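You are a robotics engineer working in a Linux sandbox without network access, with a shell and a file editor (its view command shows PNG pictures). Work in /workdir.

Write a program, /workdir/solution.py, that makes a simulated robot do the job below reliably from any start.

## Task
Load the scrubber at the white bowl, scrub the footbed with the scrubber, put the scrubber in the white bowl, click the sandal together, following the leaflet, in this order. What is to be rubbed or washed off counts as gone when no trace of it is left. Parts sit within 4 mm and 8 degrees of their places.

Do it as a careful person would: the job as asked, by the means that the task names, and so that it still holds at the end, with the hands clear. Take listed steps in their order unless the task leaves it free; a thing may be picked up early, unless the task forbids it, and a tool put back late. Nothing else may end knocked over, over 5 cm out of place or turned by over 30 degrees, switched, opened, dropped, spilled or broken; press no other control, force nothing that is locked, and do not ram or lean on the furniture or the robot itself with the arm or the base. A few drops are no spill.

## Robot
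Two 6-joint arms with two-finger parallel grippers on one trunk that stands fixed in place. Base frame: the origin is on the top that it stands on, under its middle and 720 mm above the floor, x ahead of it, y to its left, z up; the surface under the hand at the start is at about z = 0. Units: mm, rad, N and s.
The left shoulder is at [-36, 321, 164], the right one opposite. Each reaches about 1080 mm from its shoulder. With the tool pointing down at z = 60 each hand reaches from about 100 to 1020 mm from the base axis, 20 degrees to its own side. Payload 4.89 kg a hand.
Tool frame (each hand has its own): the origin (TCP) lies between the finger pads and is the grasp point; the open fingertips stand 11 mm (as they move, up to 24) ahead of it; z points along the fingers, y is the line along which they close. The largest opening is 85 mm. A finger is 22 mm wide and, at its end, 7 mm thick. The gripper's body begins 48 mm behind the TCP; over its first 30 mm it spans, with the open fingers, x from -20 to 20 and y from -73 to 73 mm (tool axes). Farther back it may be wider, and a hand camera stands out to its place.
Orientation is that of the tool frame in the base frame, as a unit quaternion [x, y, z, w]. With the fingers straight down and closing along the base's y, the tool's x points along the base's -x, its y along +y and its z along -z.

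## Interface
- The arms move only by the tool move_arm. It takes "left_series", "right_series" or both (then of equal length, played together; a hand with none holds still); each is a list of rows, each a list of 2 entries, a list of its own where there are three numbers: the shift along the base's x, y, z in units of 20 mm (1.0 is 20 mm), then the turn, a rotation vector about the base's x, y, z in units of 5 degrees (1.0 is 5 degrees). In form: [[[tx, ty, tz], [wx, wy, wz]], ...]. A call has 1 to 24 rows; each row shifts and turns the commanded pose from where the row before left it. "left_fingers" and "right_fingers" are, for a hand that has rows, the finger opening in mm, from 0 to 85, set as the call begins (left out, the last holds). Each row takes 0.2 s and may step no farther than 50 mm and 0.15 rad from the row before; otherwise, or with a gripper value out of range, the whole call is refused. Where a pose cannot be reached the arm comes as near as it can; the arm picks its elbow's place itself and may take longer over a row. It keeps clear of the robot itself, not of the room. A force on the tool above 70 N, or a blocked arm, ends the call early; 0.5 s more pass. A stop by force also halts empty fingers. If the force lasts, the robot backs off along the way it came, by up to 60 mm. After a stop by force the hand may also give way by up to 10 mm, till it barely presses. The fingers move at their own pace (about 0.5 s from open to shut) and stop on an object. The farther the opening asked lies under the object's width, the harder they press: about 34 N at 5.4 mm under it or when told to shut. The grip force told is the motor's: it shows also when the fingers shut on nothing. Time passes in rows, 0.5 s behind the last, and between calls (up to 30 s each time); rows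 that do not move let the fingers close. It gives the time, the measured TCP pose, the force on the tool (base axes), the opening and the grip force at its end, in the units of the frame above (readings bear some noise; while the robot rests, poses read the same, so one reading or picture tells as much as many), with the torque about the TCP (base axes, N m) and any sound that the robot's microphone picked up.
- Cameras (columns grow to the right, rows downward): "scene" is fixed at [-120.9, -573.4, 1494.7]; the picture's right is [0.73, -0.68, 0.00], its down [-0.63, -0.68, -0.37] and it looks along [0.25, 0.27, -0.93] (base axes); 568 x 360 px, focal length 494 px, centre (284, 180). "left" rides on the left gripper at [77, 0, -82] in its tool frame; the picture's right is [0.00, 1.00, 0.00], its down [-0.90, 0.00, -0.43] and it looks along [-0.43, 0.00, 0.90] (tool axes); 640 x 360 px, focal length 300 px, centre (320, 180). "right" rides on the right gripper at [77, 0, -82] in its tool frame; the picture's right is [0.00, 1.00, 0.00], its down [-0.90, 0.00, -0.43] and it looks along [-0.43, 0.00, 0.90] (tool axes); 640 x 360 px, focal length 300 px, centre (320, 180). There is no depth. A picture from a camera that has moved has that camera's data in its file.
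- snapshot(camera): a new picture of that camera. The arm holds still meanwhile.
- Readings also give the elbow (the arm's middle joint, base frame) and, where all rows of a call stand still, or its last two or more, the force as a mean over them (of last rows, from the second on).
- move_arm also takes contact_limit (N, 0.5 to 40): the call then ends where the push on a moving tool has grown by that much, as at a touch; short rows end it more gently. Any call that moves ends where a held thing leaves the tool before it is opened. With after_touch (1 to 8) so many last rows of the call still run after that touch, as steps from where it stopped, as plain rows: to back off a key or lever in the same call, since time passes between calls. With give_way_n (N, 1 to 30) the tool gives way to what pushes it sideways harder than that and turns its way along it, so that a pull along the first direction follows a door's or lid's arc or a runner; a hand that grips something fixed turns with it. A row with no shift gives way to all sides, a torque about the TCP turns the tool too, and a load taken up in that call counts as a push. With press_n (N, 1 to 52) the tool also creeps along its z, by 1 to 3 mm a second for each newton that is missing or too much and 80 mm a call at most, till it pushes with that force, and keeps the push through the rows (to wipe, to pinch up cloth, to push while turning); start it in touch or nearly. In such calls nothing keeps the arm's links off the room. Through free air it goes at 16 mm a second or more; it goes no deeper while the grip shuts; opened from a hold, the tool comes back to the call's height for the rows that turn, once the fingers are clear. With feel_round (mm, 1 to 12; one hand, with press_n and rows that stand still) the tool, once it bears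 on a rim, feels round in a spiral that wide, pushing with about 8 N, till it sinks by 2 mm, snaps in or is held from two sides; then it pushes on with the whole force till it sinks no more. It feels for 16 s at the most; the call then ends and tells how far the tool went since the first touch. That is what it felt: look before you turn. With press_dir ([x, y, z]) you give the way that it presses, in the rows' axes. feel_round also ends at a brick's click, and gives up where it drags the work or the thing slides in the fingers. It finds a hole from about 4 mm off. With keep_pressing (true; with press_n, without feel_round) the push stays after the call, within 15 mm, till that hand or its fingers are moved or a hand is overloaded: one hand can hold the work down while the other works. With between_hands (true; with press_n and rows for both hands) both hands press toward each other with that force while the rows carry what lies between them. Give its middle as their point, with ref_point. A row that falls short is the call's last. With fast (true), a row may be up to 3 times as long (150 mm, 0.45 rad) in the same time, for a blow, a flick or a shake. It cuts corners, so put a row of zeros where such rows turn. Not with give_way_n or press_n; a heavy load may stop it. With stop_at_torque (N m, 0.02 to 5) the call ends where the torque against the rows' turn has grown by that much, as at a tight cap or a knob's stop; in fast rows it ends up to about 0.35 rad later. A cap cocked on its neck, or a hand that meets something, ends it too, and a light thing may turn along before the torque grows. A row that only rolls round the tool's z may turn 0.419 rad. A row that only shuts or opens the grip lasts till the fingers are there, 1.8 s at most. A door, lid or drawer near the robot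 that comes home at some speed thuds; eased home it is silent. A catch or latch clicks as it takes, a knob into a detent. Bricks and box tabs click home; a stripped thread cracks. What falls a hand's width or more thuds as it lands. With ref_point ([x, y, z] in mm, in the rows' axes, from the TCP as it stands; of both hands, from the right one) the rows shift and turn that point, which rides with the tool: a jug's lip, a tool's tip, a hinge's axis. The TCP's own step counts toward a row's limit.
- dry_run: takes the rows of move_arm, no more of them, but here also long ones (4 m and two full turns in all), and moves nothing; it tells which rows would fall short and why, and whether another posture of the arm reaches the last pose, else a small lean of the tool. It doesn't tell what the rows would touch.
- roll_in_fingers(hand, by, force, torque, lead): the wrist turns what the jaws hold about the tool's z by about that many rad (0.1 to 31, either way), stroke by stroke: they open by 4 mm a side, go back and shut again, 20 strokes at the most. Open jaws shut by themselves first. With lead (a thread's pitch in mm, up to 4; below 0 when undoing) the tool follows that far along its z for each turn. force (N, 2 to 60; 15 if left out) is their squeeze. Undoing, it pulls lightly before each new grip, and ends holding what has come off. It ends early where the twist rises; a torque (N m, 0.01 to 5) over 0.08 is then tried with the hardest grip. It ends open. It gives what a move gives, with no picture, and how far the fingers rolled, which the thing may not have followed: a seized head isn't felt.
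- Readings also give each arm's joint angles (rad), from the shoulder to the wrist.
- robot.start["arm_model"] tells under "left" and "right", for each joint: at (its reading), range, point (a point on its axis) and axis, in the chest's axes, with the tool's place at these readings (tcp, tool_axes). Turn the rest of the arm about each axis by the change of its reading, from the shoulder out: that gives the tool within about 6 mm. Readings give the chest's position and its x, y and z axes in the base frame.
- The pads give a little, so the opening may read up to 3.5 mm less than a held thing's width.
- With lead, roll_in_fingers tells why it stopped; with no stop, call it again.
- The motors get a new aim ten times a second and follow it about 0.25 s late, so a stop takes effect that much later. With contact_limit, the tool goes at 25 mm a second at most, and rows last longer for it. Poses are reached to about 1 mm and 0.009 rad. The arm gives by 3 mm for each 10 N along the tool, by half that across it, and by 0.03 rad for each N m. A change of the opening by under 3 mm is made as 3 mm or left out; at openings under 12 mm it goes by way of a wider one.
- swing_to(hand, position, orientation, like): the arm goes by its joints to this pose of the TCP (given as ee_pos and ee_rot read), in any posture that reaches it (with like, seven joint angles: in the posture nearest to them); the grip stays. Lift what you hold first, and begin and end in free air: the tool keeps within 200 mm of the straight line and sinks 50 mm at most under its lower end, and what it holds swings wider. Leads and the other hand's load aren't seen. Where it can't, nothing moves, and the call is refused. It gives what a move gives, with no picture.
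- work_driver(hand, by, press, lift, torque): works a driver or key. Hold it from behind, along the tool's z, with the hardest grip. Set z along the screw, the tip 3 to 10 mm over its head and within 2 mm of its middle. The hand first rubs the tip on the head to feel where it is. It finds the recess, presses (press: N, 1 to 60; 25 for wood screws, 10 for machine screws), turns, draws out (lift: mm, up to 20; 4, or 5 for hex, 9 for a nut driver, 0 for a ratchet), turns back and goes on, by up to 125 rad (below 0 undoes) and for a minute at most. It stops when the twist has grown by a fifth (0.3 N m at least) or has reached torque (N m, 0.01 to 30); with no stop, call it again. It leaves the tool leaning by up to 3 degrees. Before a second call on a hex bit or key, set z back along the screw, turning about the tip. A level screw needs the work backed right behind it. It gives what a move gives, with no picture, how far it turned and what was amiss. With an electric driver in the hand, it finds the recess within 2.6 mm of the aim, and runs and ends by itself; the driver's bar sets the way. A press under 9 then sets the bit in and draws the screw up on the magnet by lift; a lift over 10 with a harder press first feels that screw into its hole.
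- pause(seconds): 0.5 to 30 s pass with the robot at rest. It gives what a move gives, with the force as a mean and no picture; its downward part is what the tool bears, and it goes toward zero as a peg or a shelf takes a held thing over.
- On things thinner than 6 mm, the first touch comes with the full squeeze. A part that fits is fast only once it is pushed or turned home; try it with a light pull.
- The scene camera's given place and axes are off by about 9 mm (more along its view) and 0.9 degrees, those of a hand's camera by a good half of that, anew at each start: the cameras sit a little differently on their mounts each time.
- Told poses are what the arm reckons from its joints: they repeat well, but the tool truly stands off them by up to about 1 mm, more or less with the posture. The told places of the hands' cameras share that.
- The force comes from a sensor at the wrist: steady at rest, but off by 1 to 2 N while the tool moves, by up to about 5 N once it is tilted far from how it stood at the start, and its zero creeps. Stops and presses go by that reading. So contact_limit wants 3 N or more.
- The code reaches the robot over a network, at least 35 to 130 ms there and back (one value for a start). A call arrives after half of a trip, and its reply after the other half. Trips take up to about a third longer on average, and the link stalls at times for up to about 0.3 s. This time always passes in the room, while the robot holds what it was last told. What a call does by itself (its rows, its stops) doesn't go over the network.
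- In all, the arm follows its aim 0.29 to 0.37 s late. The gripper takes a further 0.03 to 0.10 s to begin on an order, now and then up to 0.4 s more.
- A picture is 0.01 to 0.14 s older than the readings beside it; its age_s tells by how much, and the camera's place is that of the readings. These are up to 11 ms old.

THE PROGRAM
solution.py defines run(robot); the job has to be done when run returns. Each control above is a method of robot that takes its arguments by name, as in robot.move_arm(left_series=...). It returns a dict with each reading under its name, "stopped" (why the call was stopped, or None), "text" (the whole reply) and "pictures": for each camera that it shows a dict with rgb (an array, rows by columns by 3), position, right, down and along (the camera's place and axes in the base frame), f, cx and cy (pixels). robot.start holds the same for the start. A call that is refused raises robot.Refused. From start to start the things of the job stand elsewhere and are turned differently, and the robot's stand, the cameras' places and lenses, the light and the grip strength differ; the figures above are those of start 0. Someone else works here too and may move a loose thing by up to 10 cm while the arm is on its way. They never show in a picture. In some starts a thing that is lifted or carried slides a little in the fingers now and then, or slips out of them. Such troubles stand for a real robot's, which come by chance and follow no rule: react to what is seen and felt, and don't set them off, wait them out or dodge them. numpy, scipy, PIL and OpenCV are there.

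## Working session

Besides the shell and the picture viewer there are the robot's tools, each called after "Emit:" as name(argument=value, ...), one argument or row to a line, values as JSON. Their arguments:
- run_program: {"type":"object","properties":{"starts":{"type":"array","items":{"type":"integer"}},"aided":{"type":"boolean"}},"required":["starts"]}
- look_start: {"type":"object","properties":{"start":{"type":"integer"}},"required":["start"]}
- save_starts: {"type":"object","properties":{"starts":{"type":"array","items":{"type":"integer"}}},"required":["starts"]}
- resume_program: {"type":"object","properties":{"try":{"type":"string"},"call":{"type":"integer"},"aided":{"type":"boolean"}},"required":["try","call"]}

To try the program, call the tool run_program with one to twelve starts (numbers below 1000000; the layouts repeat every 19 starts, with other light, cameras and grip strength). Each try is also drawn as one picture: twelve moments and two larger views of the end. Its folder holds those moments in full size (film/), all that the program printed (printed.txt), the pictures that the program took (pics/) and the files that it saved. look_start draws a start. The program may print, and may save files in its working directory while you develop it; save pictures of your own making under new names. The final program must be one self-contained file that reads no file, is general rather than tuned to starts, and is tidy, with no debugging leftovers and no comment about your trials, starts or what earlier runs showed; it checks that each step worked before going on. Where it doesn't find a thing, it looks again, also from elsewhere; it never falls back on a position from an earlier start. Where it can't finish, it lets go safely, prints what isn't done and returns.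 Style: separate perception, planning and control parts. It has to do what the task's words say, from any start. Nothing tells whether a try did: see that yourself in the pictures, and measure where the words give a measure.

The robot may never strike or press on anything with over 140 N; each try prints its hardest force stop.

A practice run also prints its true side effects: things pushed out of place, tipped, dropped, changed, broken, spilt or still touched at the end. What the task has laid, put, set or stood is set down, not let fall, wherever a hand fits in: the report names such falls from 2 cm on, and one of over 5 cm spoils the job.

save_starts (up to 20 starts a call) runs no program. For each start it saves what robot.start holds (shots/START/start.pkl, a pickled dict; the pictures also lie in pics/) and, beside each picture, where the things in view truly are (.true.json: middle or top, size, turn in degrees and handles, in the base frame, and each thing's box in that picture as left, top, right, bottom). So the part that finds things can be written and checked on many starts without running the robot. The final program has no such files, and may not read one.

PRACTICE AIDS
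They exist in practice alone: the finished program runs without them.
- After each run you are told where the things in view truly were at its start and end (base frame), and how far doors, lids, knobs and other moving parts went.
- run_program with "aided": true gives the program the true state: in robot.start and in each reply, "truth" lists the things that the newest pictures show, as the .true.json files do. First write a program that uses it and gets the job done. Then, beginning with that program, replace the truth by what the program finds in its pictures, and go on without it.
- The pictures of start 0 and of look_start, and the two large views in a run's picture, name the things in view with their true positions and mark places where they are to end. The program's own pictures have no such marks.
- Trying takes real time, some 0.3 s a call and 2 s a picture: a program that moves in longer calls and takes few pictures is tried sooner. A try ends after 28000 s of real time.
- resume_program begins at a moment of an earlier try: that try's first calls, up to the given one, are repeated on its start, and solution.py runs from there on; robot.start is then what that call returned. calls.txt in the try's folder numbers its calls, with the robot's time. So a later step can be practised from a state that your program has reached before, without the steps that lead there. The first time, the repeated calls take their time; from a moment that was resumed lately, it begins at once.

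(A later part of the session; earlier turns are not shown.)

```bash
cd /workdir; cat src/a_geometry.py src/b_*.py
```

```text
"""Scrub the footbed and click the buckle sandal together.

The file has five parts: geometry, models of the things, perception, planning and control.
Lengths are in mm and angles in degrees unless a name says otherwise; poses are 4x4 matrices.
"""
import collections
import contextlib
import copy
import dataclasses
import functools
import itertools

import cv2
import numpy as np
from scipy.interpolate import CubicSpline
from scipy.ndimage import maximum_filter
from scipy.optimize import least_squares
from scipy.spatial import ConvexHull, KDTree
from scipy.spatial.transform import Rotation

# ======================================================================================
# Geometry
# ======================================================================================

X, Y, Z = np.eye(3)


def shift(x, y=None, z=None):
    pose = np.eye(4)
    pose[:3, 3] = x if y is None else (x, y, z)
    return pose


def turn(axis, degrees):
    pose = np.eye(4)
    pose[:3, :3] = Rotation.from_rotvec(np.radians(degrees) * np.asarray(axis, float)).as_matrix()
    return pose


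def pose_of(rotation, position):
    pose = shift(position)
    pose[:3, :3] = rotation[:3, :3]
    return pose


def inverse(pose):
    return pose_of(pose[:3, :3].T, -pose[:3, :3].T @ pose[:3, 3])


def carry(pose, points):
    return np.asarray(points, float) @ pose[:3, :3].T + pose[:3, 3]


def unit(vectors):
    vectors = np.asarray(vectors, float)
    return vectors / np.maximum(np.linalg.norm(vectors, axis=-1, keepdims=True), 1e-9)


def wrap(degrees):
    return (degrees + 180) % 360 - 180


def bearing(vector):
    return np.degrees(np.arctan2(vector[1], vector[0]))


def angle_between(a, b):
    return np.degrees(np.arccos(np.clip(unit(a) @ unit(b), -1, 1)))


def rotation_between(start, end):
    """Rotation vector (degrees, base axes) that turns one pose into the other."""
    return np.degrees(Rotation.from_matrix(end[:3, :3] @ start[:3, :3].T).as_rotvec())


def gap(a, b):
    return np.linalg.norm(a[:3, 3] - b[:3, 3]), np.linalg.norm(rotation_between(a, b))


def nudged(pose, step):
    """The pose shifted by step[:3] and turned about its own origin by step[3:], in base axes."""
    spin = Rotation.from_rotvec(np.radians(step[3:])).as_matrix()
    return pose_of(spin @ pose[:3, :3], pose[:3, 3] + step[:3])


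def swing(start, end):
    """The shortest turn that takes one direction to the other."""
    return turn(unit(np.cross(start, end)), angle_between(start, end))


def raised(pose, height):
    return shift(0, 0, height) @ pose


def at_height(pose, height):
    return raised(pose, height - pose[2, 3])


DOWN = turn(Y, 180)


def hand_pose(position, yaw=0.0, lean=0.0):
    """Fingers down, turned by yaw; a positive lean tips the camera's side of the hand upward."""
    return shift(position) @ turn(Z, yaw) @ turn(Y, lean) @ DOWN


# ======================================================================================
# Models of the things and of the hand
# ======================================================================================
# A model is a union of convex pieces, each given by its corner points. A thing's origin is
# the middle of its underside; on the sandal, x points to the toe.

TABLE_TOP, BOARD_TOP = 0.0, 8.0


def box(xs, ys, zs):
    return np.array(list(itertools.product(xs, ys, zs)), float)


def rounded(half_x, half_y, radius, steps=5):
    """Outline of a rectangle with round corners."""
    points = []
    for quarter, (sx, sy) in enumerate(((1, 1), (-1, 1), (-1, -1), (1, -1))):
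        angles = np.radians(90 * quarter + np.linspace(0, 90, steps))
        points.append(np.c_[sx * (half_x - radius) + radius * np.cos(angles),
                            sy * (half_y - radius) + radius * np.sin(angles)])
    return np.vstack(points)


def circle(radius, x=0.0, y=0.0, steps=24):
    angles = np.arange(steps) * 2 * np.pi / steps
    return np.c_[x + radius * np.cos(angles), y + radius * np.sin(angles)]


def stack(*levels):
    """The piece that joins flat outlines, each given with its height."""
    return np.vstack([np.c_[outline, np.full(len(outline), z)] for outline, z in levels])


def prism(outline, bottom, top):
    return stack((outline, bottom), (outline, top))


def slab(knots, profile, cuts):
    """A smooth outline, drawn in by (height, inset) steps and cut at some x into pieces."""
    knots = np.vstack([knots, knots[:1]])
    along = np.r_[0, np.cumsum(np.linalg.norm(np.diff(knots, axis=0), axis=1))]
    curve = CubicSpline(along, knots, bc_type="periodic")
    at = np.linspace(0, along[-1], 140, endpoint=False)
    outline, inward = curve(at), unit(curve(at, 1)) @ [[0, 1], [-1, 0]]
    spans = [(outline[:, 0] > a - 2.5) & (outline[:, 0] < b + 2.5) for a, b in zip(cuts, cuts[1:])]
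    return [stack(*[((outline + inset * inward)[span], z) for z, inset in profile]) for span in spans]


def arch(knots, width, foot, block):
    """A strap: a band through (y, z, thickness) knots, with two feet and a block on top."""
    band = CubicSpline(np.arange(len(knots)), knots)
    sections = []
    for at in np.linspace(0, len(knots) - 1, 9):
        y, z, thickness = band(at)
        slope = unit(band(at, 1)[:2])
        rim = box((-width / 2, width / 2), (-thickness / 2, thickness / 2), (0,))
        sections.append(np.c_[rim[:, 0], y + slope[1] * rim[:, 1], z - slope[0] * rim[:, 1]])
    half = [np.vstack(pair) for pair in zip(sections, sections[1:])]
    half.append(box((-width / 2, width / 2), foot[:2], (0, foot[2])))
    top = box((-width / 2, width / 2), (-block[0], block[0]), block[1:])
    return half + [piece * (1, -1, 1) for piece in half] + [top]


class Shape:
    """Pieces that show in a picture by one look; a flat mark is seen only from its front."""

    def __init__(self, look, pieces, weight=1.0, front=None, shiny=False):
        self.look, self.pieces, self.weight, self.front, self.shiny = look, pieces, weight, front, shiny
        self.corners = np.vstack(pieces)
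        self.splits = np.cumsum([len(piece) for piece in pieces])[:-1]


class Thing:
    """A body with marks, the turns that leave it alike, and the ways in which it can rest."""

    def __init__(self, name, body, marks=(), alike=(), rests=(), round_=False):
        self.name, self.body, self.marks, self.round = name, body, list(marks), round_
        corners = np.vstack([shape.corners for shape in (body, *marks)])
        self.middle = (corners.min(axis=0) + corners.max(axis=0)) / 2
        self.radius = np.linalg.norm(corners - self.middle, axis=1).max()
        about = shift(self.middle)
        self.alike = [np.eye(4)] + [about @ spin @ inverse(about) for spin in alike]
        self.rests = []
        for spin in (np.eye(4), *rests):
            rest = spin @ inverse(about)
            self.rests.append(raised(rest, -carry(rest, corners)[:, 2].min()))
        self.skin = skin_of([piece for shape in (body, *marks) for piece in shape.pieces
                             if shape.front is None])


def skin_of(pieces, spacing=3.0):
    """Points spread over the faces of the pieces."""
    points = []
    for piece in pieces:
        for a, b, c in piece[ConvexHull(piece, qhull_options="QJ").simplices]:
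            count = int(max(np.linalg.norm([b - a, c - a, c - b], axis=1)) / spacing) + 1
            u, v = np.mgrid[0:count + 1, 0:count + 1].reshape(2, -1, 1) / count
            points.append((a + u * (b - a) + v * (c - a))[(u + v)[:, 0] < 1.001])
    points = np.vstack(points)
    return points[np.unique(np.round(points / spacing), axis=0, return_index=True)[1]]


def hollowed(points, rim, inset, floor):
    """The points, with those that lie farther than the inset within the rim brought down to the floor."""
    depths = np.array([cv2.pointPolygonTest(np.float32(rim), (x, y), True) for x, y, _ in points])
    return np.c_[points[:, :2], np.where(depths > inset, np.minimum(points[:, 2], floor), points[:, 2])]


HALF_TURN, FLIP, ON_SIDE, ON_END = turn(Z, 180), turn(X, 180), turn(Y, 90), turn(X, 90)
PAD_HEIGHT = 12.0


def make_pad(look, half_x, half_y, radius, holes):
    is_round = radius == half_x
    rim = circle(radius, steps=32) if is_round else rounded(half_x, half_y, radius)
    body = Shape(look, [prism(rim, 0, PAD_HEIGHT)])
    marks = [Shape("hole", [stack((circle(3.65, *hole), z)) for hole in holes], front=front)
             for z, front in ((PAD_HEIGHT, Z), (0, -Z))]
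    return Thing(look + " pad", body, marks, (HALF_TURN, FLIP, FLIP @ HALF_TURN),
                 (ON_SIDE, ON_END), is_round)


def make_strap(name, width, knots, foot, block, marks=()):
    thing = Thing(name, Shape("dark", arch(np.array(knots), width, foot, block)), marks,
                  (HALF_TURN,), (ON_SIDE, turn(Y, 40), FLIP))
    thing.width, thing.top, thing.foot_y = width, block[2], (foot[0] + foot[1]) / 2
    return thing


GREEN_PAD = make_pad("green", 16.9, 26.85, 7.1, [(0, -14), (0, 14)])
ORANGE_PAD = make_pad("orange", 18.9, 14.95, 7.1, [(-9, 0), (9, 0)])
BLUE_PAD = make_pad("blue", 18.8, 18.8, 18.8, [(0, 0)])

NARROW_KNOTS = [(49.4, 10, 10.5), (48.7, 19, 6.9), (42.9, 31.4, 5.1), (32.2, 40.1, 5.4), (14, 44.7, 5.3)]
WIDE_KNOTS = [(42.4, 10.1, 10.8), (41.7, 25, 6.3), (37.3, 38.6, 5.1), (29.2, 49.4, 5.2), (14, 56.9, 5.4)]
STUD = Shape("pale", [box((-3.9, 3.9), (-3.9, 3.9), (68,))], 3.0, Z)
NARROW_STRAP = make_strap("narrow strap", 27.7, NARROW_KNOTS, (44.1, 53.8, 10), (15.1, 42, 48.7))
WIDE_STRAP = make_strap("wide strap", 41.6, WIDE_KNOTS, (37.4, 47.3, 10.5), (15.3, 54.1, 61.9), [STUD])
PADS, STRAPS = (GREEN_PAD, ORANGE_PAD, BLUE_PAD), (NARROW_STRAP, WIDE_STRAP)

BUCKLE_FACES = [(box((-15.1, 15.1), (-14.2, 14.2), (10,)), Z), (box((-15.1, 15.1), (-14.2, 14.2), (0,)), -Z),
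                *[(box((16 * side,), (-14.2, 14.2), (0.6, 9.4)), side * X) for side in (-1, 1)],
                *[(box((-15.1, 15.1), (15 * side,), (0.6, 9.4)), side * Y) for side in (-1, 1)]]
BUCKLE = Thing(
    "buckle", Shape("pale", [box((-16, 16), (-15, 15), (0, 10))], 0.0),
    [Shape("hole", [box((-11.5, 11.5), (y - 3.85, y + 3.85), (10,)) for y in (-6.2, 6.2)], 2.0, Z),
     *[Shape("pale", [face], 0.5, front, shiny=True) for face, front in BUCKLE_FACES]],
    (HALF_TURN,), (FLIP, ON_SIDE, ON_END))

FOOTBED_KNOTS = [(-117.5, 0.5), (-108.2, -21.7), (-84.9, -32.3), (-64.1, -29.8), (-34, -25.9), (1.1, -30.3),
                 (28.6, -37.4), (58.4, -41.7), (90.9, -33.8), (111.2, -15), (117.2, 6.5), (110.1, 25.9),
                 (90.8, 37.6), (58.5, 41.8), (28.7, 38.1), (1.1, 30.8), (-34, 25.9), (-64.1, 29.7),
                 (-87.8, 31.9), (-108.7, 21.2)]
FOOTBED = Thing("footbed", Shape("pale", slab(FOOTBED_KNOTS, ((0, 2.5), (2.5, 0), (9, 0), (11.5, 2.2)),
                                              (-120, -72, -55, -40, -25, -10, 8, 28, 120))))
FOOTBED_TOP = 11.0

SOLE_KNOTS = [(-128, 0), (-119, -25.5), (-99, -40), (-75, -44.5), (-35, -47.5), (15, -53.5), (57.5, -57.5),
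              (94, -48), (120, -24.5), (129, 7.5), (118, 37.5), (94, 52), (57.5, 56.5), (15, 53), (-35, 47.3),
              (-75, 44.5), (-99, 40), (-119, 26.5)]
SOLE_FLOOR, SOLE_LEDGE, SOLE_TOP = 10.0, 22.0, 30.0


def pegs(look, *places):
    return Shape(look, [stack((circle(2.8, *at), SOLE_FLOOR), (circle(2.8, *at), 18.5), (circle(2.3, *at), 20))
                        for at in places])


def tabs(x, y, half_length, half_width=1.95):
    return Shape("pale", [box((x - half_length, x + half_length), (side * y - half_width, side * y + half_width),
                              (SOLE_TOP,)) for side in (-1, 1)], front=Z)


GREEN_PEGS, ORANGE_PEGS = pegs("green", (54, -14), (54, 14)), pegs("orange", (-23, 0), (-5, 0))
BLUE_PEGS, NARROW_TABS, WIDE_TABS = pegs("blue", (-76, 0)), tabs(56, 49.0, 9.4), tabs(-4, 42.5, 16.4)
SOLE = Thing(
    "sole",
    Shape("dark", slab(SOLE_KNOTS, ((0, 2), (4, 0), (SOLE_LEDGE, 0)), (-130, -70, -35, 5, 130))
          + slab(SOLE_KNOTS, ((SOLE_LEDGE, 0), (SOLE_TOP, 1)), (-130, -75, 90, 130))[::2], 0.1),
    [GREEN_PEGS, ORANGE_PEGS, BLUE_PEGS, NARROW_TABS, WIDE_TABS])
# As an obstacle the sole is hollow, and its pegs count as lower than they are: fingertips may rest on them.
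SOLE.skin = np.vstack([hollowed(SOLE.skin, FOOTBED_KNOTS, 7.0, SOLE_FLOOR),
                       skin_of(GREEN_PEGS.pieces + ORANGE_PEGS.pieces + BLUE_PEGS.pieces) - 4 * Z])

SCRUBBER = Thing(
    "scrubber", Shape("red", [stack((circle(10), 51), (circle(12.3), 54), (circle(12.3), 82), (circle(10), 85))]),
    [Shape("yellow", [prism(circle(16.6), 15, 25), prism(circle(8.5), 25, 53)]),
     Shape("dark", [prism(circle(14), 0, 15)], 0.0)], rests=(turn(Y, 95), turn(Y, 50)), round_=True)

BOWL_FLOOR, BOWL_TOP, BOWL_RADIUS = 5.0, 60.5, 55.0
BOWL = Thing(
    "white bowl", Shape("white", [stack((circle(47, steps=40), 0), (circle(BOWL_RADIUS, steps=40), BOWL_TOP))], 0.0),
    [Shape("white", [stack((circle(53.4, steps=48), BOWL_TOP))], front=Z)], round_=True)
BOWL.skin = BOWL.skin[(BOWL.skin[:, 2] < BOWL_TOP - 0.1) | (np.hypot(*BOWL.skin[:, :2].T) > BOWL_RADIUS - 4)]

CUP = Thing("cup", Shape("cream", [stack((circle(33, steps=32), 0), (circle(38, steps=32), 95))]), round_=True)

# The board; its place is given in the frame of the footbed, which lies on its rails between its pins.
BOARD_IN_FOOTBED = shift(-1, 68, 0)
BOARD_HALF = np.array([145.0, 120.0])
BOARD_PINS = [prism(circle(3, x, y, 8), BOARD_TOP, 21)
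              for x, y in ((-75, -31), (-75, -104), (70, -22), (70, -113), (123, -60), (-120, -66))]
BOARD_RAILS = [box((x - 5, x + 5), (-90, -45), (BOARD_TOP, 15)) for x in (-84, -12, 35, 90)]
BOARD_PLATE = box(*np.outer(BOARD_HALF, (-1, 1)), (0, BOARD_TOP))
BOARD = Thing("board", Shape("wood", [BOARD_PLATE, *BOARD_PINS, *BOARD_RAILS]))

# Each part's seat in the frame of the sole, and the mark that it then covers.
SEATS = {
    GREEN_PAD: (shift(54, 0, SOLE_FLOOR), GREEN_PEGS),
    ORANGE_PAD: (shift(-14, 0, SOLE_FLOOR), ORANGE_PEGS),
    BLUE_PAD: (shift(-76, 0, SOLE_FLOOR), BLUE_PEGS),
    FOOTBED: (shift(0, 0, SOLE_LEDGE), None),
    NARROW_STRAP: (shift(56, 0, SOLE_LEDGE), NARROW_TABS),
    WIDE_STRAP: (shift(-4, 0, SOLE_LEDGE), WIDE_TABS),
    BUCKLE: (shift(-4, 0, SOLE_LEDGE + WIDE_STRAP.top), STUD),
}
SEATED_FOOTBED = Shape("pale", [carry(SEATS[FOOTBED][0], piece) for piece in FOOTBED.body.pieces], 0.1)
SEATED_STUD = Shape("pale", [carry(SEATS[WIDE_STRAP][0], STUD.corners)], 3.0, Z)

MOUNT = shift(77, 0, -82) @ turn(Y, -25.45) @ turn(Z, 90)
FULL_OPENING = 85.0


def fingertip(opening):
    """How far the fingertips stand ahead of the grasp point."""
    return np.interp(opening, (0, 25, 40, 60, 72, 85), (24.1, 23.8, 22.4, 19.0, 15.8, 11.0))


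def hand_boxes(opening):
    """The hand as (low corner, high corner) boxes in the tool frame; the first two are the pads."""
    inner, tip = opening / 2, fingertip(opening)
    finger = [((-11, inner, tip - 38), (11, inner + 7, tip)),
              ((-9, inner + 7, tip - 40), (9, inner + 13.5, tip - 7)),
              ((-14, inner, tip - 46), (14, inner + 22, tip - 36)),
              ((-20, inner - 8, tip - 62), (20, inner + 36, tip - 44))]
    boxes = []
    for low, high in finger:
        boxes += [(low, high), ((low[0], -high[1], low[2]), (high[0], -low[1], high[2]))]
    reach = min(76.0, inner + 62)
    boxes += [((-20, -reach, -100), (20, reach, tip - 62)), ((-18, -30, -100), (18, 30, -49)),
              ((-40, -40, -290), (40, 40, -98)), ((-56, -19, -124), (-30, 19, -83)),
              ((38, -22, -128), (99, 22, -82))]
    return np.array(boxes, float)


def finger_pads(opening):
    """The two pads as the hand's own camera sees them."""
    face = np.vstack([rounded(11, 11, 4.0)[:10] + (0, -0.4), [(-11, -26.5), (11, -26.5)]])
    pad = prism(face, opening / 2, opening / 2 + 6.6)[:, (0, 2, 1)]
    return Shape("shade", [pad, pad * (1, -1, 1)])
```

```bash
cd /workdir; sed -n 1,330p src/c_perception.py
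```

```text
# ======================================================================================
# Perception
# ======================================================================================

READING_NOISE = np.array([1.6, 1.6, 0.9])


def ramp(values, zero, one):
    return np.clip((values - zero) / (one - zero), 0, 1)


def sample(image, pixels):
    """The image at an array of (column, row) places with two leading axes."""
    pixels = pixels.astype(np.float32)
    return cv2.remap(image, pixels[..., 0], pixels[..., 1], cv2.INTER_LINEAR, borderMode=cv2.BORDER_REPLICATE)


def pick(image, pixels):
    """The image at the nearest whole pixels; the border stands for all that lies outside."""
    whole = (pixels + 0.5).astype(int)
    return image[np.clip(whole[..., 1], 0, image.shape[0] - 1), np.clip(whole[..., 0], 0, image.shape[1] - 1)]


def blurred(image, spread=1.0):
    return cv2.GaussianBlur(image, (0, 0), spread)


def disc(radius):
    return cv2.getStructuringElement(cv2.MORPH_ELLIPSE, (2 * radius + 1,) * 2)


def told_pose(picture):
    axes = Rotation.from_matrix(np.array([picture[key] for key in ("right", "down", "along")]).T)
    return pose_of(axes.as_matrix(), picture["position"])


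class Camera:
    """A hand's camera: its told mount, how it truly sits there and how it shows grey."""

    def __init__(self, tool, picture):
        off = (inverse(tool @ MOUNT) @ told_pose(picture))[:3, 3]
        self.mount = MOUNT @ shift(np.where(np.abs(off) > READING_NOISE, off, 0))
        self.correction, self.grey = np.eye(4), np.full(3, 125.0)


class View:
    """One picture of a hand's camera, with the place that it was taken from."""

    def __init__(self, camera, picture, opening):
        self.camera, self.opening, self.rgb = camera, opening, picture["rgb"]
        self.told = told_pose(picture)
        self.tool = self.told @ inverse(camera.mount)
        self.focal, self.centre = picture["f"], np.array([picture["cx"], picture["cy"]]) - 0.5
        self.up, self.held, self.cache = Z, None, {}

    @property
    def pose(self):
        return self.told @ self.camera.correction

    def from_tool(self, tool=np.eye(4)):
        """The same picture in a world that has the tool at the given pose."""
        view = copy.copy(self)
        view.told, view.tool, view.held = tool @ self.camera.mount, tool, None
        view.up = (tool @ inverse(self.tool))[:3, :3] @ self.up
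        return view

    def project(self, points):
        local = carry(inverse(self.pose), points)
        return self.focal * local[..., :2] / np.maximum(local[..., 2:], 5.0) + self.centre

    def rays(self, pixels):
        flat = (pixels - self.centre) / self.focal
        return unit(np.concatenate([flat, np.ones_like(flat[..., :1])], -1) @ self.pose[:3, :3].T)

    def cover(self, pieces, pose, margin=0):
        """The mask of the pixels that the pieces fill."""
        mask = np.zeros(self.rgb.shape[:2], np.uint8)
        for piece in pieces:
            corners = np.clip(self.project(carry(pose, piece)), -2000, 2000)
            cv2.fillConvexPoly(mask, cv2.convexHull(np.round(corners * 8).astype(np.int32)), 1, shift=3)
        return cv2.dilate(mask, np.ones((2 * margin + 1,) * 2, np.uint8))

    def clear(self, hiding=()):
        """The mask of the pixels that neither the hand, its load nor the given things hide."""
        if "hand" not in self.cache:
            boxes = hand_boxes(self.opening)[:8]
            self.cache["hand"] = self.cover([box(*ends.T) for ends in boxes], self.tool, 2)
        hidden = self.cache["hand"].copy()
        for thing, pose in hiding:
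            hidden |= self.cover(thing.body.pieces, pose, 2)
        if self.held:
            hidden |= self.cover(self.held[0].body.pieces, self.tool @ self.held[1], 5)
        hidden[:2] = hidden[-2:] = hidden[:, :2] = hidden[:, -2:] = 1
        return 1 - hidden

    @property
    def colour(self):
        """The picture in units of the table's grey."""
        return blurred(self.rgb / self.camera.grey, 0.6).astype(np.float32)

    def look(self, name):
        """How much each pixel looks like the named material, from 0 to 1."""
        if name not in self.cache:
            self.cache[name] = material(self.colour, name).astype(np.float32)
        return self.cache[name]


def material(colour, name):
    red, green, blue = cv2.split(colour)
    light = (red + green + blue) / 3
    warm = (red - blue) / (3 * light + 0.16)
    leafy = (green - (red + blue) / 2) / (3 * light + 0.16)
    plain = ramp(np.hypot(warm, leafy), 0.13, 0.04)
    return {
        "dark": lambda: np.maximum(plain * ramp(light, 0.9, 0.4), ramp(light, 0.42, 0.25)),
        "shade": lambda: ramp(light, 1.6, 0.4),
        "hole": lambda: ramp(light / cv2.dilate(light + 0.05, np.ones((9, 9))), 0.95, 0.5),
        "pale": lambda: plain * (ramp(light, 0.3, 0.6) + ramp(light, 0.6, 1.2)) / 2,
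        "white": lambda: ramp(np.hypot(warm, leafy), 0.16, 0.08) * ramp(light, 0.7, 1.6),
        "cream": lambda: ramp(warm, 0.008, 0.028) * ramp(warm, 0.11, 0.08) * ramp(np.abs(leafy), 0.05, 0.03),
        "green": lambda: ramp(leafy, 0.04, 0.17) * ramp(warm, 0.2, 0.1),
        "blue": lambda: ramp(warm, -0.06, -0.24),
        "orange": lambda: ramp(warm, 0.2, 0.36) * ramp(np.abs(leafy + 0.01), 0.11, 0.06),
        "red": lambda: ramp(leafy, -0.06, -0.14),
        "yellow": lambda: ramp(warm, 0.2, 0.33) * ramp(leafy, 0.02, 0.07),
    }[name]()


def faces_camera(view, shape, pose):
    """Whether a flat mark shows; a shiny one has to mirror what is above it, not the table."""
    toward, normal = unit(view.pose[:3, 3] - carry(pose, shape.corners[0])), pose[:3, :3] @ shape.front
    mirrored = 2 * (toward @ normal) * normal - toward
    return toward @ normal > 0.25 and (mirrored @ view.up > 0.2 or not shape.shiny)


def outline(view, shape, pose, clear, spacing=3.0):
    """Points on the shape's visible outline: their places in space and picture, and their normals."""
    if shape.front is not None and not faces_camera(view, shape, pose):
        return np.zeros((0, 3)), np.zeros((0, 2)), np.zeros((0, 2))
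    corners = carry(pose, shape.corners)
    flat = view.project(corners)
    hulls = [cv2.convexHull(piece, returnPoints=False)[:, 0] + first
             for first, piece in zip(np.r_[0, shape.splits], np.split(flat.astype(np.float32), shape.splits))]
    starts, ends = np.concatenate(hulls), np.concatenate([np.roll(hull, -1) for hull in hulls])
    sides = flat[ends] - flat[starts]
    lengths, outward = np.linalg.norm(sides, axis=1) + 1e-9, unit(sides) @ [[0, -1], [1, 0]]
    passed = np.cumsum(lengths)
    at = np.arange(spacing / 2, passed[-1], max(spacing, passed[-1] / 1500))
    side = np.searchsorted(passed, at)
    rest = ((passed[side] - at) / lengths[side])[:, None]
    points = corners[starts[side]] * rest + corners[ends[side]] * (1 - rest)
    pixels, normals = view.project(points), outward[side]
    beyond = (pixels + 0.1 * normals) @ outward.T - (flat[starts] * outward).sum(axis=1)
    beyond = np.maximum.reduceat(beyond, np.cumsum([0] + [len(hull) for hull in hulls[:-1]]), axis=1)
    keep = (beyond.min(axis=1) > 0) & (pick(clear, pixels) == 1)
    return points[keep], pixels[keep], normals[keep]


def find_edges(view, look, pixels, normals, reach):
    """For each point, the way along its normal to the material's edge, and how plain that edge is."""
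    if "colour" not in view.cache:
        view.cache["colour"] = view.colour
    steps = np.arange(-reach - 2, reach + 2.01, 0.5)
    lines = pixels[:, None] + steps[:, None] * normals[:, None]
    aside = (normals @ [[0, 1], [-1, 0]])[:, None]
    colour = sum(sample(view.cache["colour"], lines + k * aside) for k in (-1, 0, 1)) / 3
    likeness = sample(view.look(look), lines)
    change = colour[:, 2:] - colour[:, :-2]
    slope = np.linalg.norm(change - 0.5 * change.mean(axis=2, keepdims=True), axis=2)
    before, middle, after = slope[:, 2:-4], slope[:, 3:-3], slope[:, 4:-2]
    contrast = np.clip(likeness[:, :-8] - likeness[:, 8:], 0, 1)
    sharp = np.clip(likeness[:, 3:-5] - likeness[:, 5:-3], 0, 1)
    score = (middle >= np.maximum(before, after)) * np.sqrt(middle * contrast * sharp)
    best = (score * np.exp(-0.7 * (steps[4:-4] / reach) ** 2)).argmax(axis=1)
    chosen = np.arange(len(best)), best
    bend = np.minimum(before[chosen] - 2 * middle[chosen] + after[chosen], -1e-6)
    offsets = steps[4:-4][best] + 0.25 * np.clip((before[chosen] - after[chosen]) / bend, -1, 1)
    return offsets, ramp(contrast[chosen], 0.08, 0.3) * ramp(middle[chosen], 0.008, 0.03) * (score[chosen] > 0)


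Fit = collections.namedtuple("Fit", "pose support seen squash", defaults=[0.0])
LOOSE, FLAT = (20, 20, 10, 20, 20, 20), (20, 20, 2, 0.02, 0.02, 20)


def refine(shapes, sights, start, leeway=LOOSE, reaches=(6, 4, 3, 2, 2, 2), squash=None):
    """Moves a pose till the shapes' outlines lie on the edges in the (view, clear mask) sights.

    The leeway says how far the pose may be from the start, in shifts and turns along the world's
    axes. Where a squash is given (the share by which jaws narrow the thing along the world's y),
    it is fitted too. The support of the result is the share of the outline with an edge under it.
    """
    pose, stiffness = start, 1 / np.r_[leeway, 1e-6 if squash is None else 0.05] ** 2
    centre = shapes[0].corners.mean(axis=0)
    start_pivot = start @ shift(centre)
    squash = start_squash = squash or 0.0
    support = seen = 0
    for reach in reaches:
        pivot = pose @ shift(centre)
        rows, misses, weights, tally = [], [], [], collections.defaultdict(list)
        for (view, clear), shape in itertools.product(sights, shapes):
            points, pixels, normals = outline(view, shape, np.diag((1, 1 - squash, 1, 1)) @ pose, clear)
            if shape.weight == 0 or len(points) == 0:
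                continue
            offsets, plainness = find_edges(view, shape.look, pixels, normals, reach)
            depth = carry(inverse(view.pose), points)[:, 2:]
            pull = np.c_[normals * view.focal, -(normals * (pixels - view.centre)).sum(axis=1)] / depth
            pull = pull @ view.pose[:3, :3].T
            rows.append(np.c_[pull, np.radians(np.cross(points - pivot[:3, 3], pull)), -pull[:, 1] * points[:, 1]])
            misses.append(offsets)
            weights.append(plainness * shape.weight)
            tally[shape].append(plainness * ramp(np.abs(offsets), 1.8, 0.8))
        if not rows:
            return Fit(pose, 0.0, 0, squash)
        rows, misses, weights = np.vstack(rows), np.concatenate(misses), np.concatenate(weights)
        drift = np.r_[pivot[:3, 3] - start_pivot[:3, 3], rotation_between(start_pivot, pivot), squash - start_squash]
        step = np.zeros(7)
        for _ in range(4):
            trust = weights / (1 + ((misses - rows @ step) / (0.3 * reach)) ** 2)
            step = np.linalg.solve(rows.T * trust @ rows + np.diag(stiffness),
                                   rows.T * trust @ misses - stiffness * drift)
        pose, squash = nudged(pivot, step[:6]) @ shift(-centre), squash + step[6]
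        hits = [np.concatenate(parts) for parts in tally.values()]
        support = np.average([part.mean() for part in hits], weights=[len(part) ** 0.5 for part in hits])
        seen = sum(len(part) for part in hits)
    return Fit(pose, support, seen, squash)


def sweep(shapes, sights, pose, offsets):
    """A coarse score of the pose for each of many level shifts."""
    total, count = np.zeros(len(offsets)), np.full(len(offsets), 15.0)
    for (view, clear), shape in itertools.product(sights, shapes):
        points, pixels, normals = outline(view, shape, pose, np.ones_like(clear), 7.0)
        if shape.weight == 0 or len(points) == 0:
            continue
        middle = points.mean(axis=0)
        moved = pixels + (view.project(middle + offsets) - view.project(middle))[:, None]
        likeness, visible = view.look(shape.look), pick(clear, moved)
        contrast = pick(likeness, moved - 2.5 * normals) - pick(likeness, moved + 3.0 * normals)
        total += (contrast * visible).sum(axis=1)
        count += visible.sum(axis=1)
    return total / count


def grid(xs, ys, z=0.0):
    return np.stack([*np.meshgrid(xs, ys, indexing="ij"), np.full((len(xs), len(ys)), z)], -1)


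def likely_poses(thing, shapes, sights, area, rest, floor):
    """Rough poses at which the shapes, seen from above, stand out in the area ((x from, to), (y from, to))."""
    shown = [shape for shape in shapes if shape.weight and (shape.front is None or rest[2, :3] @ shape.front > 0.5)]
    if not shown:
        return []
    cell = 3.0
    half = int(thing.radius / cell) + 7
    cells = grid(*[np.arange(low - half * cell, high + half * cell, cell) for low, high in area])
    shares, sizes = [], [(stencil(shape, rest, half, cell) > 0).sum() ** 0.75 for shape in shown]
    for shape in shown:
        total, seen = np.zeros(cells.shape[:2]), np.zeros(cells.shape[:2])
        level = cells + (floor + carry(rest, shape.corners)[:, 2].mean()) * Z
        for view, clear in sights:
            pixels = view.project(level)
            total += pick(view.look(shape.look), pixels) * pick(clear, pixels)
            seen += pick(clear, pixels)
        shares.append((total / (seen + 0.3)).astype(np.float32))
    upright = rest[2, 2] > 0.99
    whole = 1 if upright and thing.round else 180 if upright and len(thing.alike) > 1 else 360
    yaws = np.arange(0, whole, min(15, 500 // thing.radius))
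    scores = np.array([np.average([cv2.filter2D(share, -1, stencil(shape, turn(Z, yaw) @ rest, half, cell))
                                   for shape, share in zip(shown, shares)], axis=0, weights=sizes) for yaw in yaws])
    peaks = scores == maximum_filter(scores, (3, 5, 5), mode=("wrap", "nearest", "nearest"))
    peaks[:, :half] = peaks[:, -half:] = peaks[:, :, :half] = peaks[:, :, -half:] = False
    places = np.argwhere(peaks & (scores > 0.04))
    best = places[np.argsort(-scores[tuple(places.T)])[:int(10 + thing.radius / 2)]]
    return [shift(cells[i, j] + floor * Z) @ turn(Z, yaws[k]) @ rest for k, i, j in best]


def stencil(shape, pose, half, cell):
    """A filter that weighs the shape's footprint against the band around it."""
    inside = np.zeros((2 * half + 1,) * 2, np.uint8)
    for piece in shape.pieces:
        corners = carry(pose, piece)[:, 1::-1] / cell + half
        cv2.fillConvexPoly(inside, cv2.convexHull(np.round(corners * 8).astype(np.int32)), 1, shift=3)
    band = cv2.dilate(inside, disc(5)) - inside
    return (inside / inside.sum() - band / band.sum()).astype(np.float32)


def best_sights(sights, thing, pose, count):
    """The sights that show most of the thing."""
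    points = carry(pose, thing.skin[::max(1, len(thing.skin) // 60)])
    shares = [pick(clear, view.project(points)).mean() for view, clear in sights]
    return [sights[k] for k in np.argsort(shares)[::-1][:count] if shares[k] > 0.15]


def best_fit(thing, shapes, sights, guesses, leeway=LOOSE):
    """Sorts rough poses by a quick score, refines the better ones and returns the best fit."""
    steps = np.arange(-7.5, 7.6, 2.5)
    offsets, scored = grid(steps, steps).reshape(-1, 3), []
    for pose in guesses:
        near = best_sights(sights, thing, pose, 6)
        scores = sweep(shapes, near[:4], pose, offsets)
        scored.append((scores.max(), shift(offsets[scores.argmax()]) @ pose, near))
    scored.sort(key=lambda entry: -entry[0])
    fits = [refine(shapes, near, pose, leeway, (8, 6, 4, 4, 3, 2, 2)) for _, pose, near in scored[:5]]
    fits = [fit for fit in fits if carry(fit.pose, thing.skin)[:, 2].min() > TABLE_TOP - 8]
    return max(fits, key=lambda fit: fit.support * fit.seen / (fit.seen + 20), default=Fit(np.eye(4), 0.0, 0))


# --- Calibration of a hand's camera ---------------------------------------------------


def table_grey(views):
    """The colour in which the pictures show what is grey."""
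    pixels = np.vstack([view.rgb[:210:4, ::4].reshape(-1, 3) for view in views]).astype(float)
    pixels = pixels[(pixels.min(axis=1) > 50) & (pixels.max(axis=1) < 235)]
    tint = np.ones(3)
    for tolerance in (0.3, 0.15, 0.08):
        balanced = pixels / tint
        grey = pixels[np.ptp(balanced, axis=1) < tolerance * balanced.max(axis=1)]
        tint = np.median(grey / grey.mean(axis=1, keepdims=True), axis=0)
    return tint * np.median(grey.mean(axis=1))


def common_points(views):
    """Rows of (view, other view, column, row, other column, other row) that show the same spot."""
    sift, features, rows = cv2.SIFT_create(contrastThreshold=0.02), [], []
    for view in views:
        keys, looks = sift.detectAndCompute(cv2.cvtColor(view.rgb, cv2.COLOR_RGB2GRAY), view.clear())
        features.append((np.array([key.pt for key in keys]) - 0.25, looks))
```

```bash
cd /workdir; sed -n 331,600p src/c_perception.py
```

```text
    for i, j in itertools.combinations(range(len(views)), 2):
        if min(len(features[i][0]), len(features[j][0])) > 2:
            rows += [(i, j, *features[i][0][best.queryIdx], *features[j][0][best.trainIdx])
                     for best, second in cv2.BFMatcher().knnMatch(features[i][1], features[j][1], k=2)
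                     if best.distance < 0.72 * second.distance]
    rows = np.array(rows).reshape(-1, 6)
    return rows[np.linalg.norm(rows[:, 2:4] - rows[:, 4:], axis=1) > 5]


def sight_lines(views, pairs):
    """Origins and directions of the two sight lines of each pair."""
    poses, lines = np.array([view.pose for view in views]), []
    for which, pixels in ((pairs[:, 0], pairs[:, 2:4]), (pairs[:, 1], pairs[:, 4:])):
        flat = np.c_[(pixels - views[0].centre) / views[0].focal, np.ones(len(pairs))]
        own = poses[which.astype(int)]
        lines += [own[:, :3, 3], unit(np.einsum("nij,nj->ni", own[:, :3, :3], flat))]
    return lines


def skew(views, pairs):
    """By how many pixels the sight lines of each pair miss each other."""
    start, ray, other_start, other_ray = sight_lines(views, pairs)
    base = other_start - start
    scale = np.hypot(*[np.linalg.norm(np.cross(line, base), axis=1) for line in (ray, other_ray)])
    return views[0].focal * (np.cross(ray, other_ray) * base).sum(axis=1) / (scale + 1e-6)


def calibrate(camera, views):
    """Fits the camera's seat on its mount to views with open fingers; returns the spots that it saw.

    Spots seen from several places give its turn; the hand's own fingers then give its place.
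    """
    camera.grey = table_grey(views)
    pairs = common_points(views)
    pairs = pairs[np.abs(skew(views, pairs)) < 20]
    pads = finger_pads(FULL_OPENING)
    fingers = []

    def misses(step):
        camera.correction = nudged(np.eye(4), step)
        on_fingers = [((view.project(points) - edges) * normals).sum(axis=1) * trust
                      for view, points, edges, normals, trust in fingers]
        return np.concatenate([skew(views, pairs), *on_fingers, step * (0.02, 0.02, 0.02, 0.1, 0.1, 0.1)])

    step = np.zeros(6)
    for reach in (0, 0, 6, 3, 2):
        fingers = []
        for view in views if reach else ():
            own = view.from_tool()
            points, pixels, normals = outline(own, pads, np.eye(4), np.ones(view.rgb.shape[:2], np.uint8))
            free = (points[:, 2] > 6) | ((points[:, 0] < 0) & (points[:, 2] > -22))
            points, pixels, normals = points[free], pixels[free], normals[free]
            offsets, plainness = find_edges(own, pads.look, pixels, normals, reach)
            fingers.append((own, points, pixels + offsets[:, None] * normals, normals, 0.5 * plainness))
        step = least_squares(misses, step, loss="cauchy", f_scale=0.5 if step.any() else 2.0).x
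    misses(step)
    for view in views:
        view.cache.clear()
    return meeting_points(views, pairs[np.abs(skew(views, pairs)) < 0.5])


def meeting_points(views, pairs):
    start, ray, other_start, other_ray = sight_lines(views, pairs)
    across = np.cross(ray, other_ray)
    spread = (across ** 2).sum(axis=1)
    distance = (np.cross(other_start - start, other_ray) * across).sum(axis=1) / (spread + 1e-9)
    return (start + distance[:, None] * ray)[(spread > 0.01) & (distance > 80)]


# --- What stands in the way -----------------------------------------------------------


def standing_clutter(spots):
    """Points on what stands up from the table: clusters of spots, and a leaning sheet among them."""
    spots = spots[(spots[:, 2] > 35) & (spots[:, 2] < 300)]
    if len(spots) < 3:
        return np.zeros((0, 3))
    chance, sheet = np.random.default_rng(0), np.zeros((0, 3))
    for a, b, c in spots[chance.integers(len(spots), size=(600, 3))]:
        normal = unit(np.cross(b - a, c - a))
        on_it = spots[np.abs((spots - a) @ normal) < 2.5]
        if 0.2 < abs(normal[2]) < 0.75 and len(on_it) > len(sheet):
            sheet = on_it
    crowded = spots[np.array([len(near) for near in KDTree(spots).query_ball_point(spots, 8.0)]) >= 4]
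    if len(sheet) < 20:
        return crowded
    middle = sheet.mean(axis=0)
    normal = np.linalg.svd(sheet - middle, full_matrices=False)[2][2]
    across = unit(np.cross(Z, normal))
    upward = np.cross(normal, across)
    low, high = np.percentile((sheet - middle) @ across, (2, 98))
    face = grid(np.arange(low - 110, high + 110, 8.0), np.arange(-300, 300, 8.0)).reshape(-1, 3)
    face = middle + face[:, :1] * across + face[:, 1:2] * upward
    return np.vstack([crowded, face[(face[:, 2] > 0) & (face[:, 2] < 250)]])


# --- The things and their places ------------------------------------------------------

WORK_AREA, CUP_AREA = ((150, 520), (-680, 400)), ((200, 480), (-720, -320))
RESTING = (4, 4, 0.7, 1, 1, 3)
LEVEL = (4, 4, 0.7, 0.02, 0.02, 3)
UNMOVED = (0.03,) * 6
IN_HAND, SLID = (1.5, 1, 3, 1, 1, 1), (0.01, 0.01, 3, 0.01, 0.01, 0.01)


def area_around(spot):
    return [(at - 160, at + 160) for at in spot[:2]]


def upright(thing, pose):
    """Of the poses that look alike, the one with the top most nearly up."""
    return max((pose @ spin for spin in thing.alike), key=lambda alike: round(alike[2, 2], 2))


def tilt_of(pose):
    return angle_between(pose[:3, 2], Z)


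class Scene:
    """Where the things are believed to be, kept up to date from pictures."""

    def __init__(self):
        self.poses, self.fallen, self.mounted, self.clutter = {}, {}, [], np.zeros((0, 3))

    def shapes(self, thing):
        covered = [SEATS[part][1] for part in self.mounted]
        shapes = [thing.body] + [mark for mark in thing.marks if mark not in covered]
        if thing is SOLE and FOOTBED in self.mounted:
            shapes.append(SEATED_FOOTBED)
        if thing is SOLE and WIDE_STRAP in self.mounted and STUD not in covered:
            shapes.append(SEATED_STUD)
        return shapes

    def sights(self, thing, views, others=()):
        """The views with masks that leave out what covers the thing, and the other things named."""
        if thing is FOOTBED:
            others = [part for part in self.mounted if part in STRAPS]
        elif thing is WIDE_STRAP and BUCKLE in self.mounted:
            others = [BUCKLE]
        hiding = [(other, self.poses[other]) for other in others if other in self.poses and other is not thing]
        return [(view, view.clear(hiding)) for view in views]

    def place(self, thing, pose):
        if thing is SOLE:
            for part in self.mounted:
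                self.poses[part] = pose @ inverse(self.poses[SOLE]) @ self.poses[part]
        self.poses[thing] = upright(thing, pose)
        self.fallen.pop(thing, None)

    def lose(self, thing, pose):
        """Notes that a thing has fallen from the pose."""
        self.fallen[thing] = pose
        self.poses.pop(thing, None)

    def floors(self, thing, area):
        """The areas and heights at which a thing may rest; a part may also have fallen on the sandal."""
        usual = 2 * BOARD_TOP if thing is FOOTBED else BOARD_TOP - 2 if thing in SEATS else TABLE_TOP
        under = [SOLE, *set(STRAPS) & set(self.mounted)] if thing in SEATS and SOLE in self.poses else []
        tops = sorted(carry(self.poses[other], other.body.corners)[:, 2].max() for other in under)
        return [(area, usual)] + [(area_around(self.poses[SOLE][:3, 3]), top) for top in tops]

    def find(self, thing, views, area=WORK_AREA):
        """Searches the area for the thing, first standing as usual and then in its other rests."""
        shapes, others = self.shapes(thing), (SOLE, *STRAPS) if thing in STRAPS else ()
        sights, unmasked = self.sights(thing, views, others), self.sights(thing, views)
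        fits = []
        for rest, (within, floor) in itertools.product(thing.rests, self.floors(thing, area)):
            guesses = likely_poses(thing, shapes, sights, within, rest, floor)
            if thing in self.fallen and not fits:
                guesses += [at_height(self.fallen[thing], z) for z in (0, 8, 16, 22, 33)]
            stands_level = thing in (SOLE, BOWL, CUP) or (thing is BUCKLE and abs(rest[2, 2]) < 0.5)
            fits.append(best_fit(thing, shapes, unmasked, guesses, FLAT if stands_level else LOOSE))
            if is_clear(fits[-1], 0.6 if thing is BUCKLE else 0.7):
                break
        best = max(fits, key=lambda fit: fit.support * (fit.seen > 30))
        if is_clear(best, 0.52):
            self.place(thing, best.pose)
        return is_clear(best, 0.52)

    def follow(self, thing, views, leeway=RESTING, support=0.5):
        """Corrects the thing's pose from new views; fails if it is no longer about there."""
        shapes, sights = self.shapes(thing), self.sights(thing, views)
        fit = refine(shapes, sights, self.poses[thing], leeway)
        level = pose_of(swing(fit.pose[:3, 2], Z) @ fit.pose, fit.pose[:3, 3])
        if leeway is RESTING and np.linalg.norm(carry(fit.pose - level, thing.body.corners), axis=1).max() < 2.3:
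            fit = refine(shapes, sights, level, LEVEL, (3, 2, 2))
        if is_clear(fit, support):
            self.place(thing, fit.pose)
        return is_clear(fit, support)

    def loose_parts_near(self, thing, distance):
        """The other parts, not yet mounted, within the distance of the thing's skin, the nearest first."""
        skin = KDTree(carry(self.poses[thing], thing.skin))
        aways = {part: skin.query(carry(self.poses[part], part.skin))[0].min() for part in SEATS
                 if part in self.poses and part not in self.mounted and part is not thing}
        return sorted((part for part in aways if aways[part] < distance), key=aways.get)

    def review(self, things, views):
        """Finds those of the things anew that the views do not show in their places."""
        for thing in things:
            if not self.follow(thing, views):
                self.find(thing, views, area_around(self.poses[thing][:3, 3]))

    def obstacles(self, *without):
        return np.vstack([self.clutter] + [carry(pose, thing.skin) for thing, pose in self.poses.items()
                                           if thing not in without])


def misfit(thing, pose, goal):
    """How far a thing is from a goal, and by how much it is turned, as far as that matters."""
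    away = np.linalg.norm(carry(pose, thing.middle) - carry(goal, thing.middle))
    if thing.round:
        return away, min(angle_between((pose @ alike)[:3, 2], goal[:3, 2]) for alike in thing.alike)
    return away, min(gap(pose @ alike, goal)[1] for alike in thing.alike)


def shows_in_bowl(view, bowl):
    """Whether the scrubber's handle shows within the bowl, seen from above."""
    room = view.cover([prism(circle(BOWL_RADIUS - 5), BOWL_FLOOR, 90)], bowl) * view.clear()
    return (view.look(SCRUBBER.body.look) * room).sum() > 0.02 * max(room.sum(), 2000)


def is_clear(fit, support):
    return fit.support >= support and fit.seen >= 25


def fit_in_hand(thing, view, guess, squash):
    """The pose of a held thing in the tool frame.

    Of the straps and the footbed too little shows to better the grasp's own precision, so only
    their sliding downward is followed unless they plainly sit otherwise.
    """
    tool = turn(Y, np.degrees(np.arctan2(guess[0, 2], -guess[2, 2])))
    own, start, shapes = view.from_tool(tool), tool @ guess, [thing.body] + thing.marks
    sights, trusted = [(own, own.clear())], thing in (FOOTBED, *STRAPS)
    fit = max((refine(shapes, sights, shift(0, 0, drop) @ start, SLID if trusted else IN_HAND, squash=narrowing)
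               for drop in (0, 4) for narrowing in {0.0, squash}), key=lambda fit: fit.support)
    if fit.support < (0.35 if trusted else 0.6):
        grasp = tool @ shift(0, 0, 15)
        for x, z, swivel in itertools.product((-8, 0, 8), (0, 7), (-12, 0, 12)):
            moved = shift(x, 0, z) @ grasp @ turn(Y, swivel) @ inverse(grasp) @ start
            other = refine(shapes, sights, moved, IN_HAND, (8, 6, 4, 3, 2, 2), squash)
            better = other.support > max(fit.support + 0.1, 0.8 if trusted else 0.5)
            if better and other.seen > 0.6 * fit.seen and other.squash > -0.05:
                fit = other
    return fit._replace(pose=inverse(tool) @ fit.pose)


# --- Dirt -----------------------------------------------------------------------------

DIRT_CONTRAST = 0.08


def dirt_spots(views, pose):
    """The square millimetres of the footbed that are darker than their surroundings in every view of them."""
    cells = grid(np.arange(-120.0, 121), np.arange(-45.0, 46), FOOTBED_TOP)
    face = np.zeros(cells.shape[:2], np.uint8)
    cv2.fillPoly(face, [np.round(np.array(FOOTBED_KNOTS)[:, ::-1] + (45, 120)).astype(np.int32)], 1)
    face = cv2.erode(face, disc(4))
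    dirty, seen = np.ones_like(face), np.zeros_like(face)
    for view in views:
        pixels = view.project(carry(pose, cells))
        shown = face * pick(view.clear(), pixels)
        light = sample(view.colour.mean(axis=2), pixels) * shown
        plain = cv2.morphologyEx(light, cv2.MORPH_CLOSE, np.ones((5, 1)))
        plain = shown * blurred(plain * shown) / (blurred(shown * 1.0) + 1e-6)
        around = cv2.erode(np.where(cv2.dilate(shown, disc(5)), cv2.dilate(plain, disc(9)), np.inf), disc(9))
        dirty &= (plain < (1 - DIRT_CONTRAST) * around) | (shown == 0)
        seen |= shown
    return cells[(dirty & seen) == 1], seen.sum() / face.sum()
```

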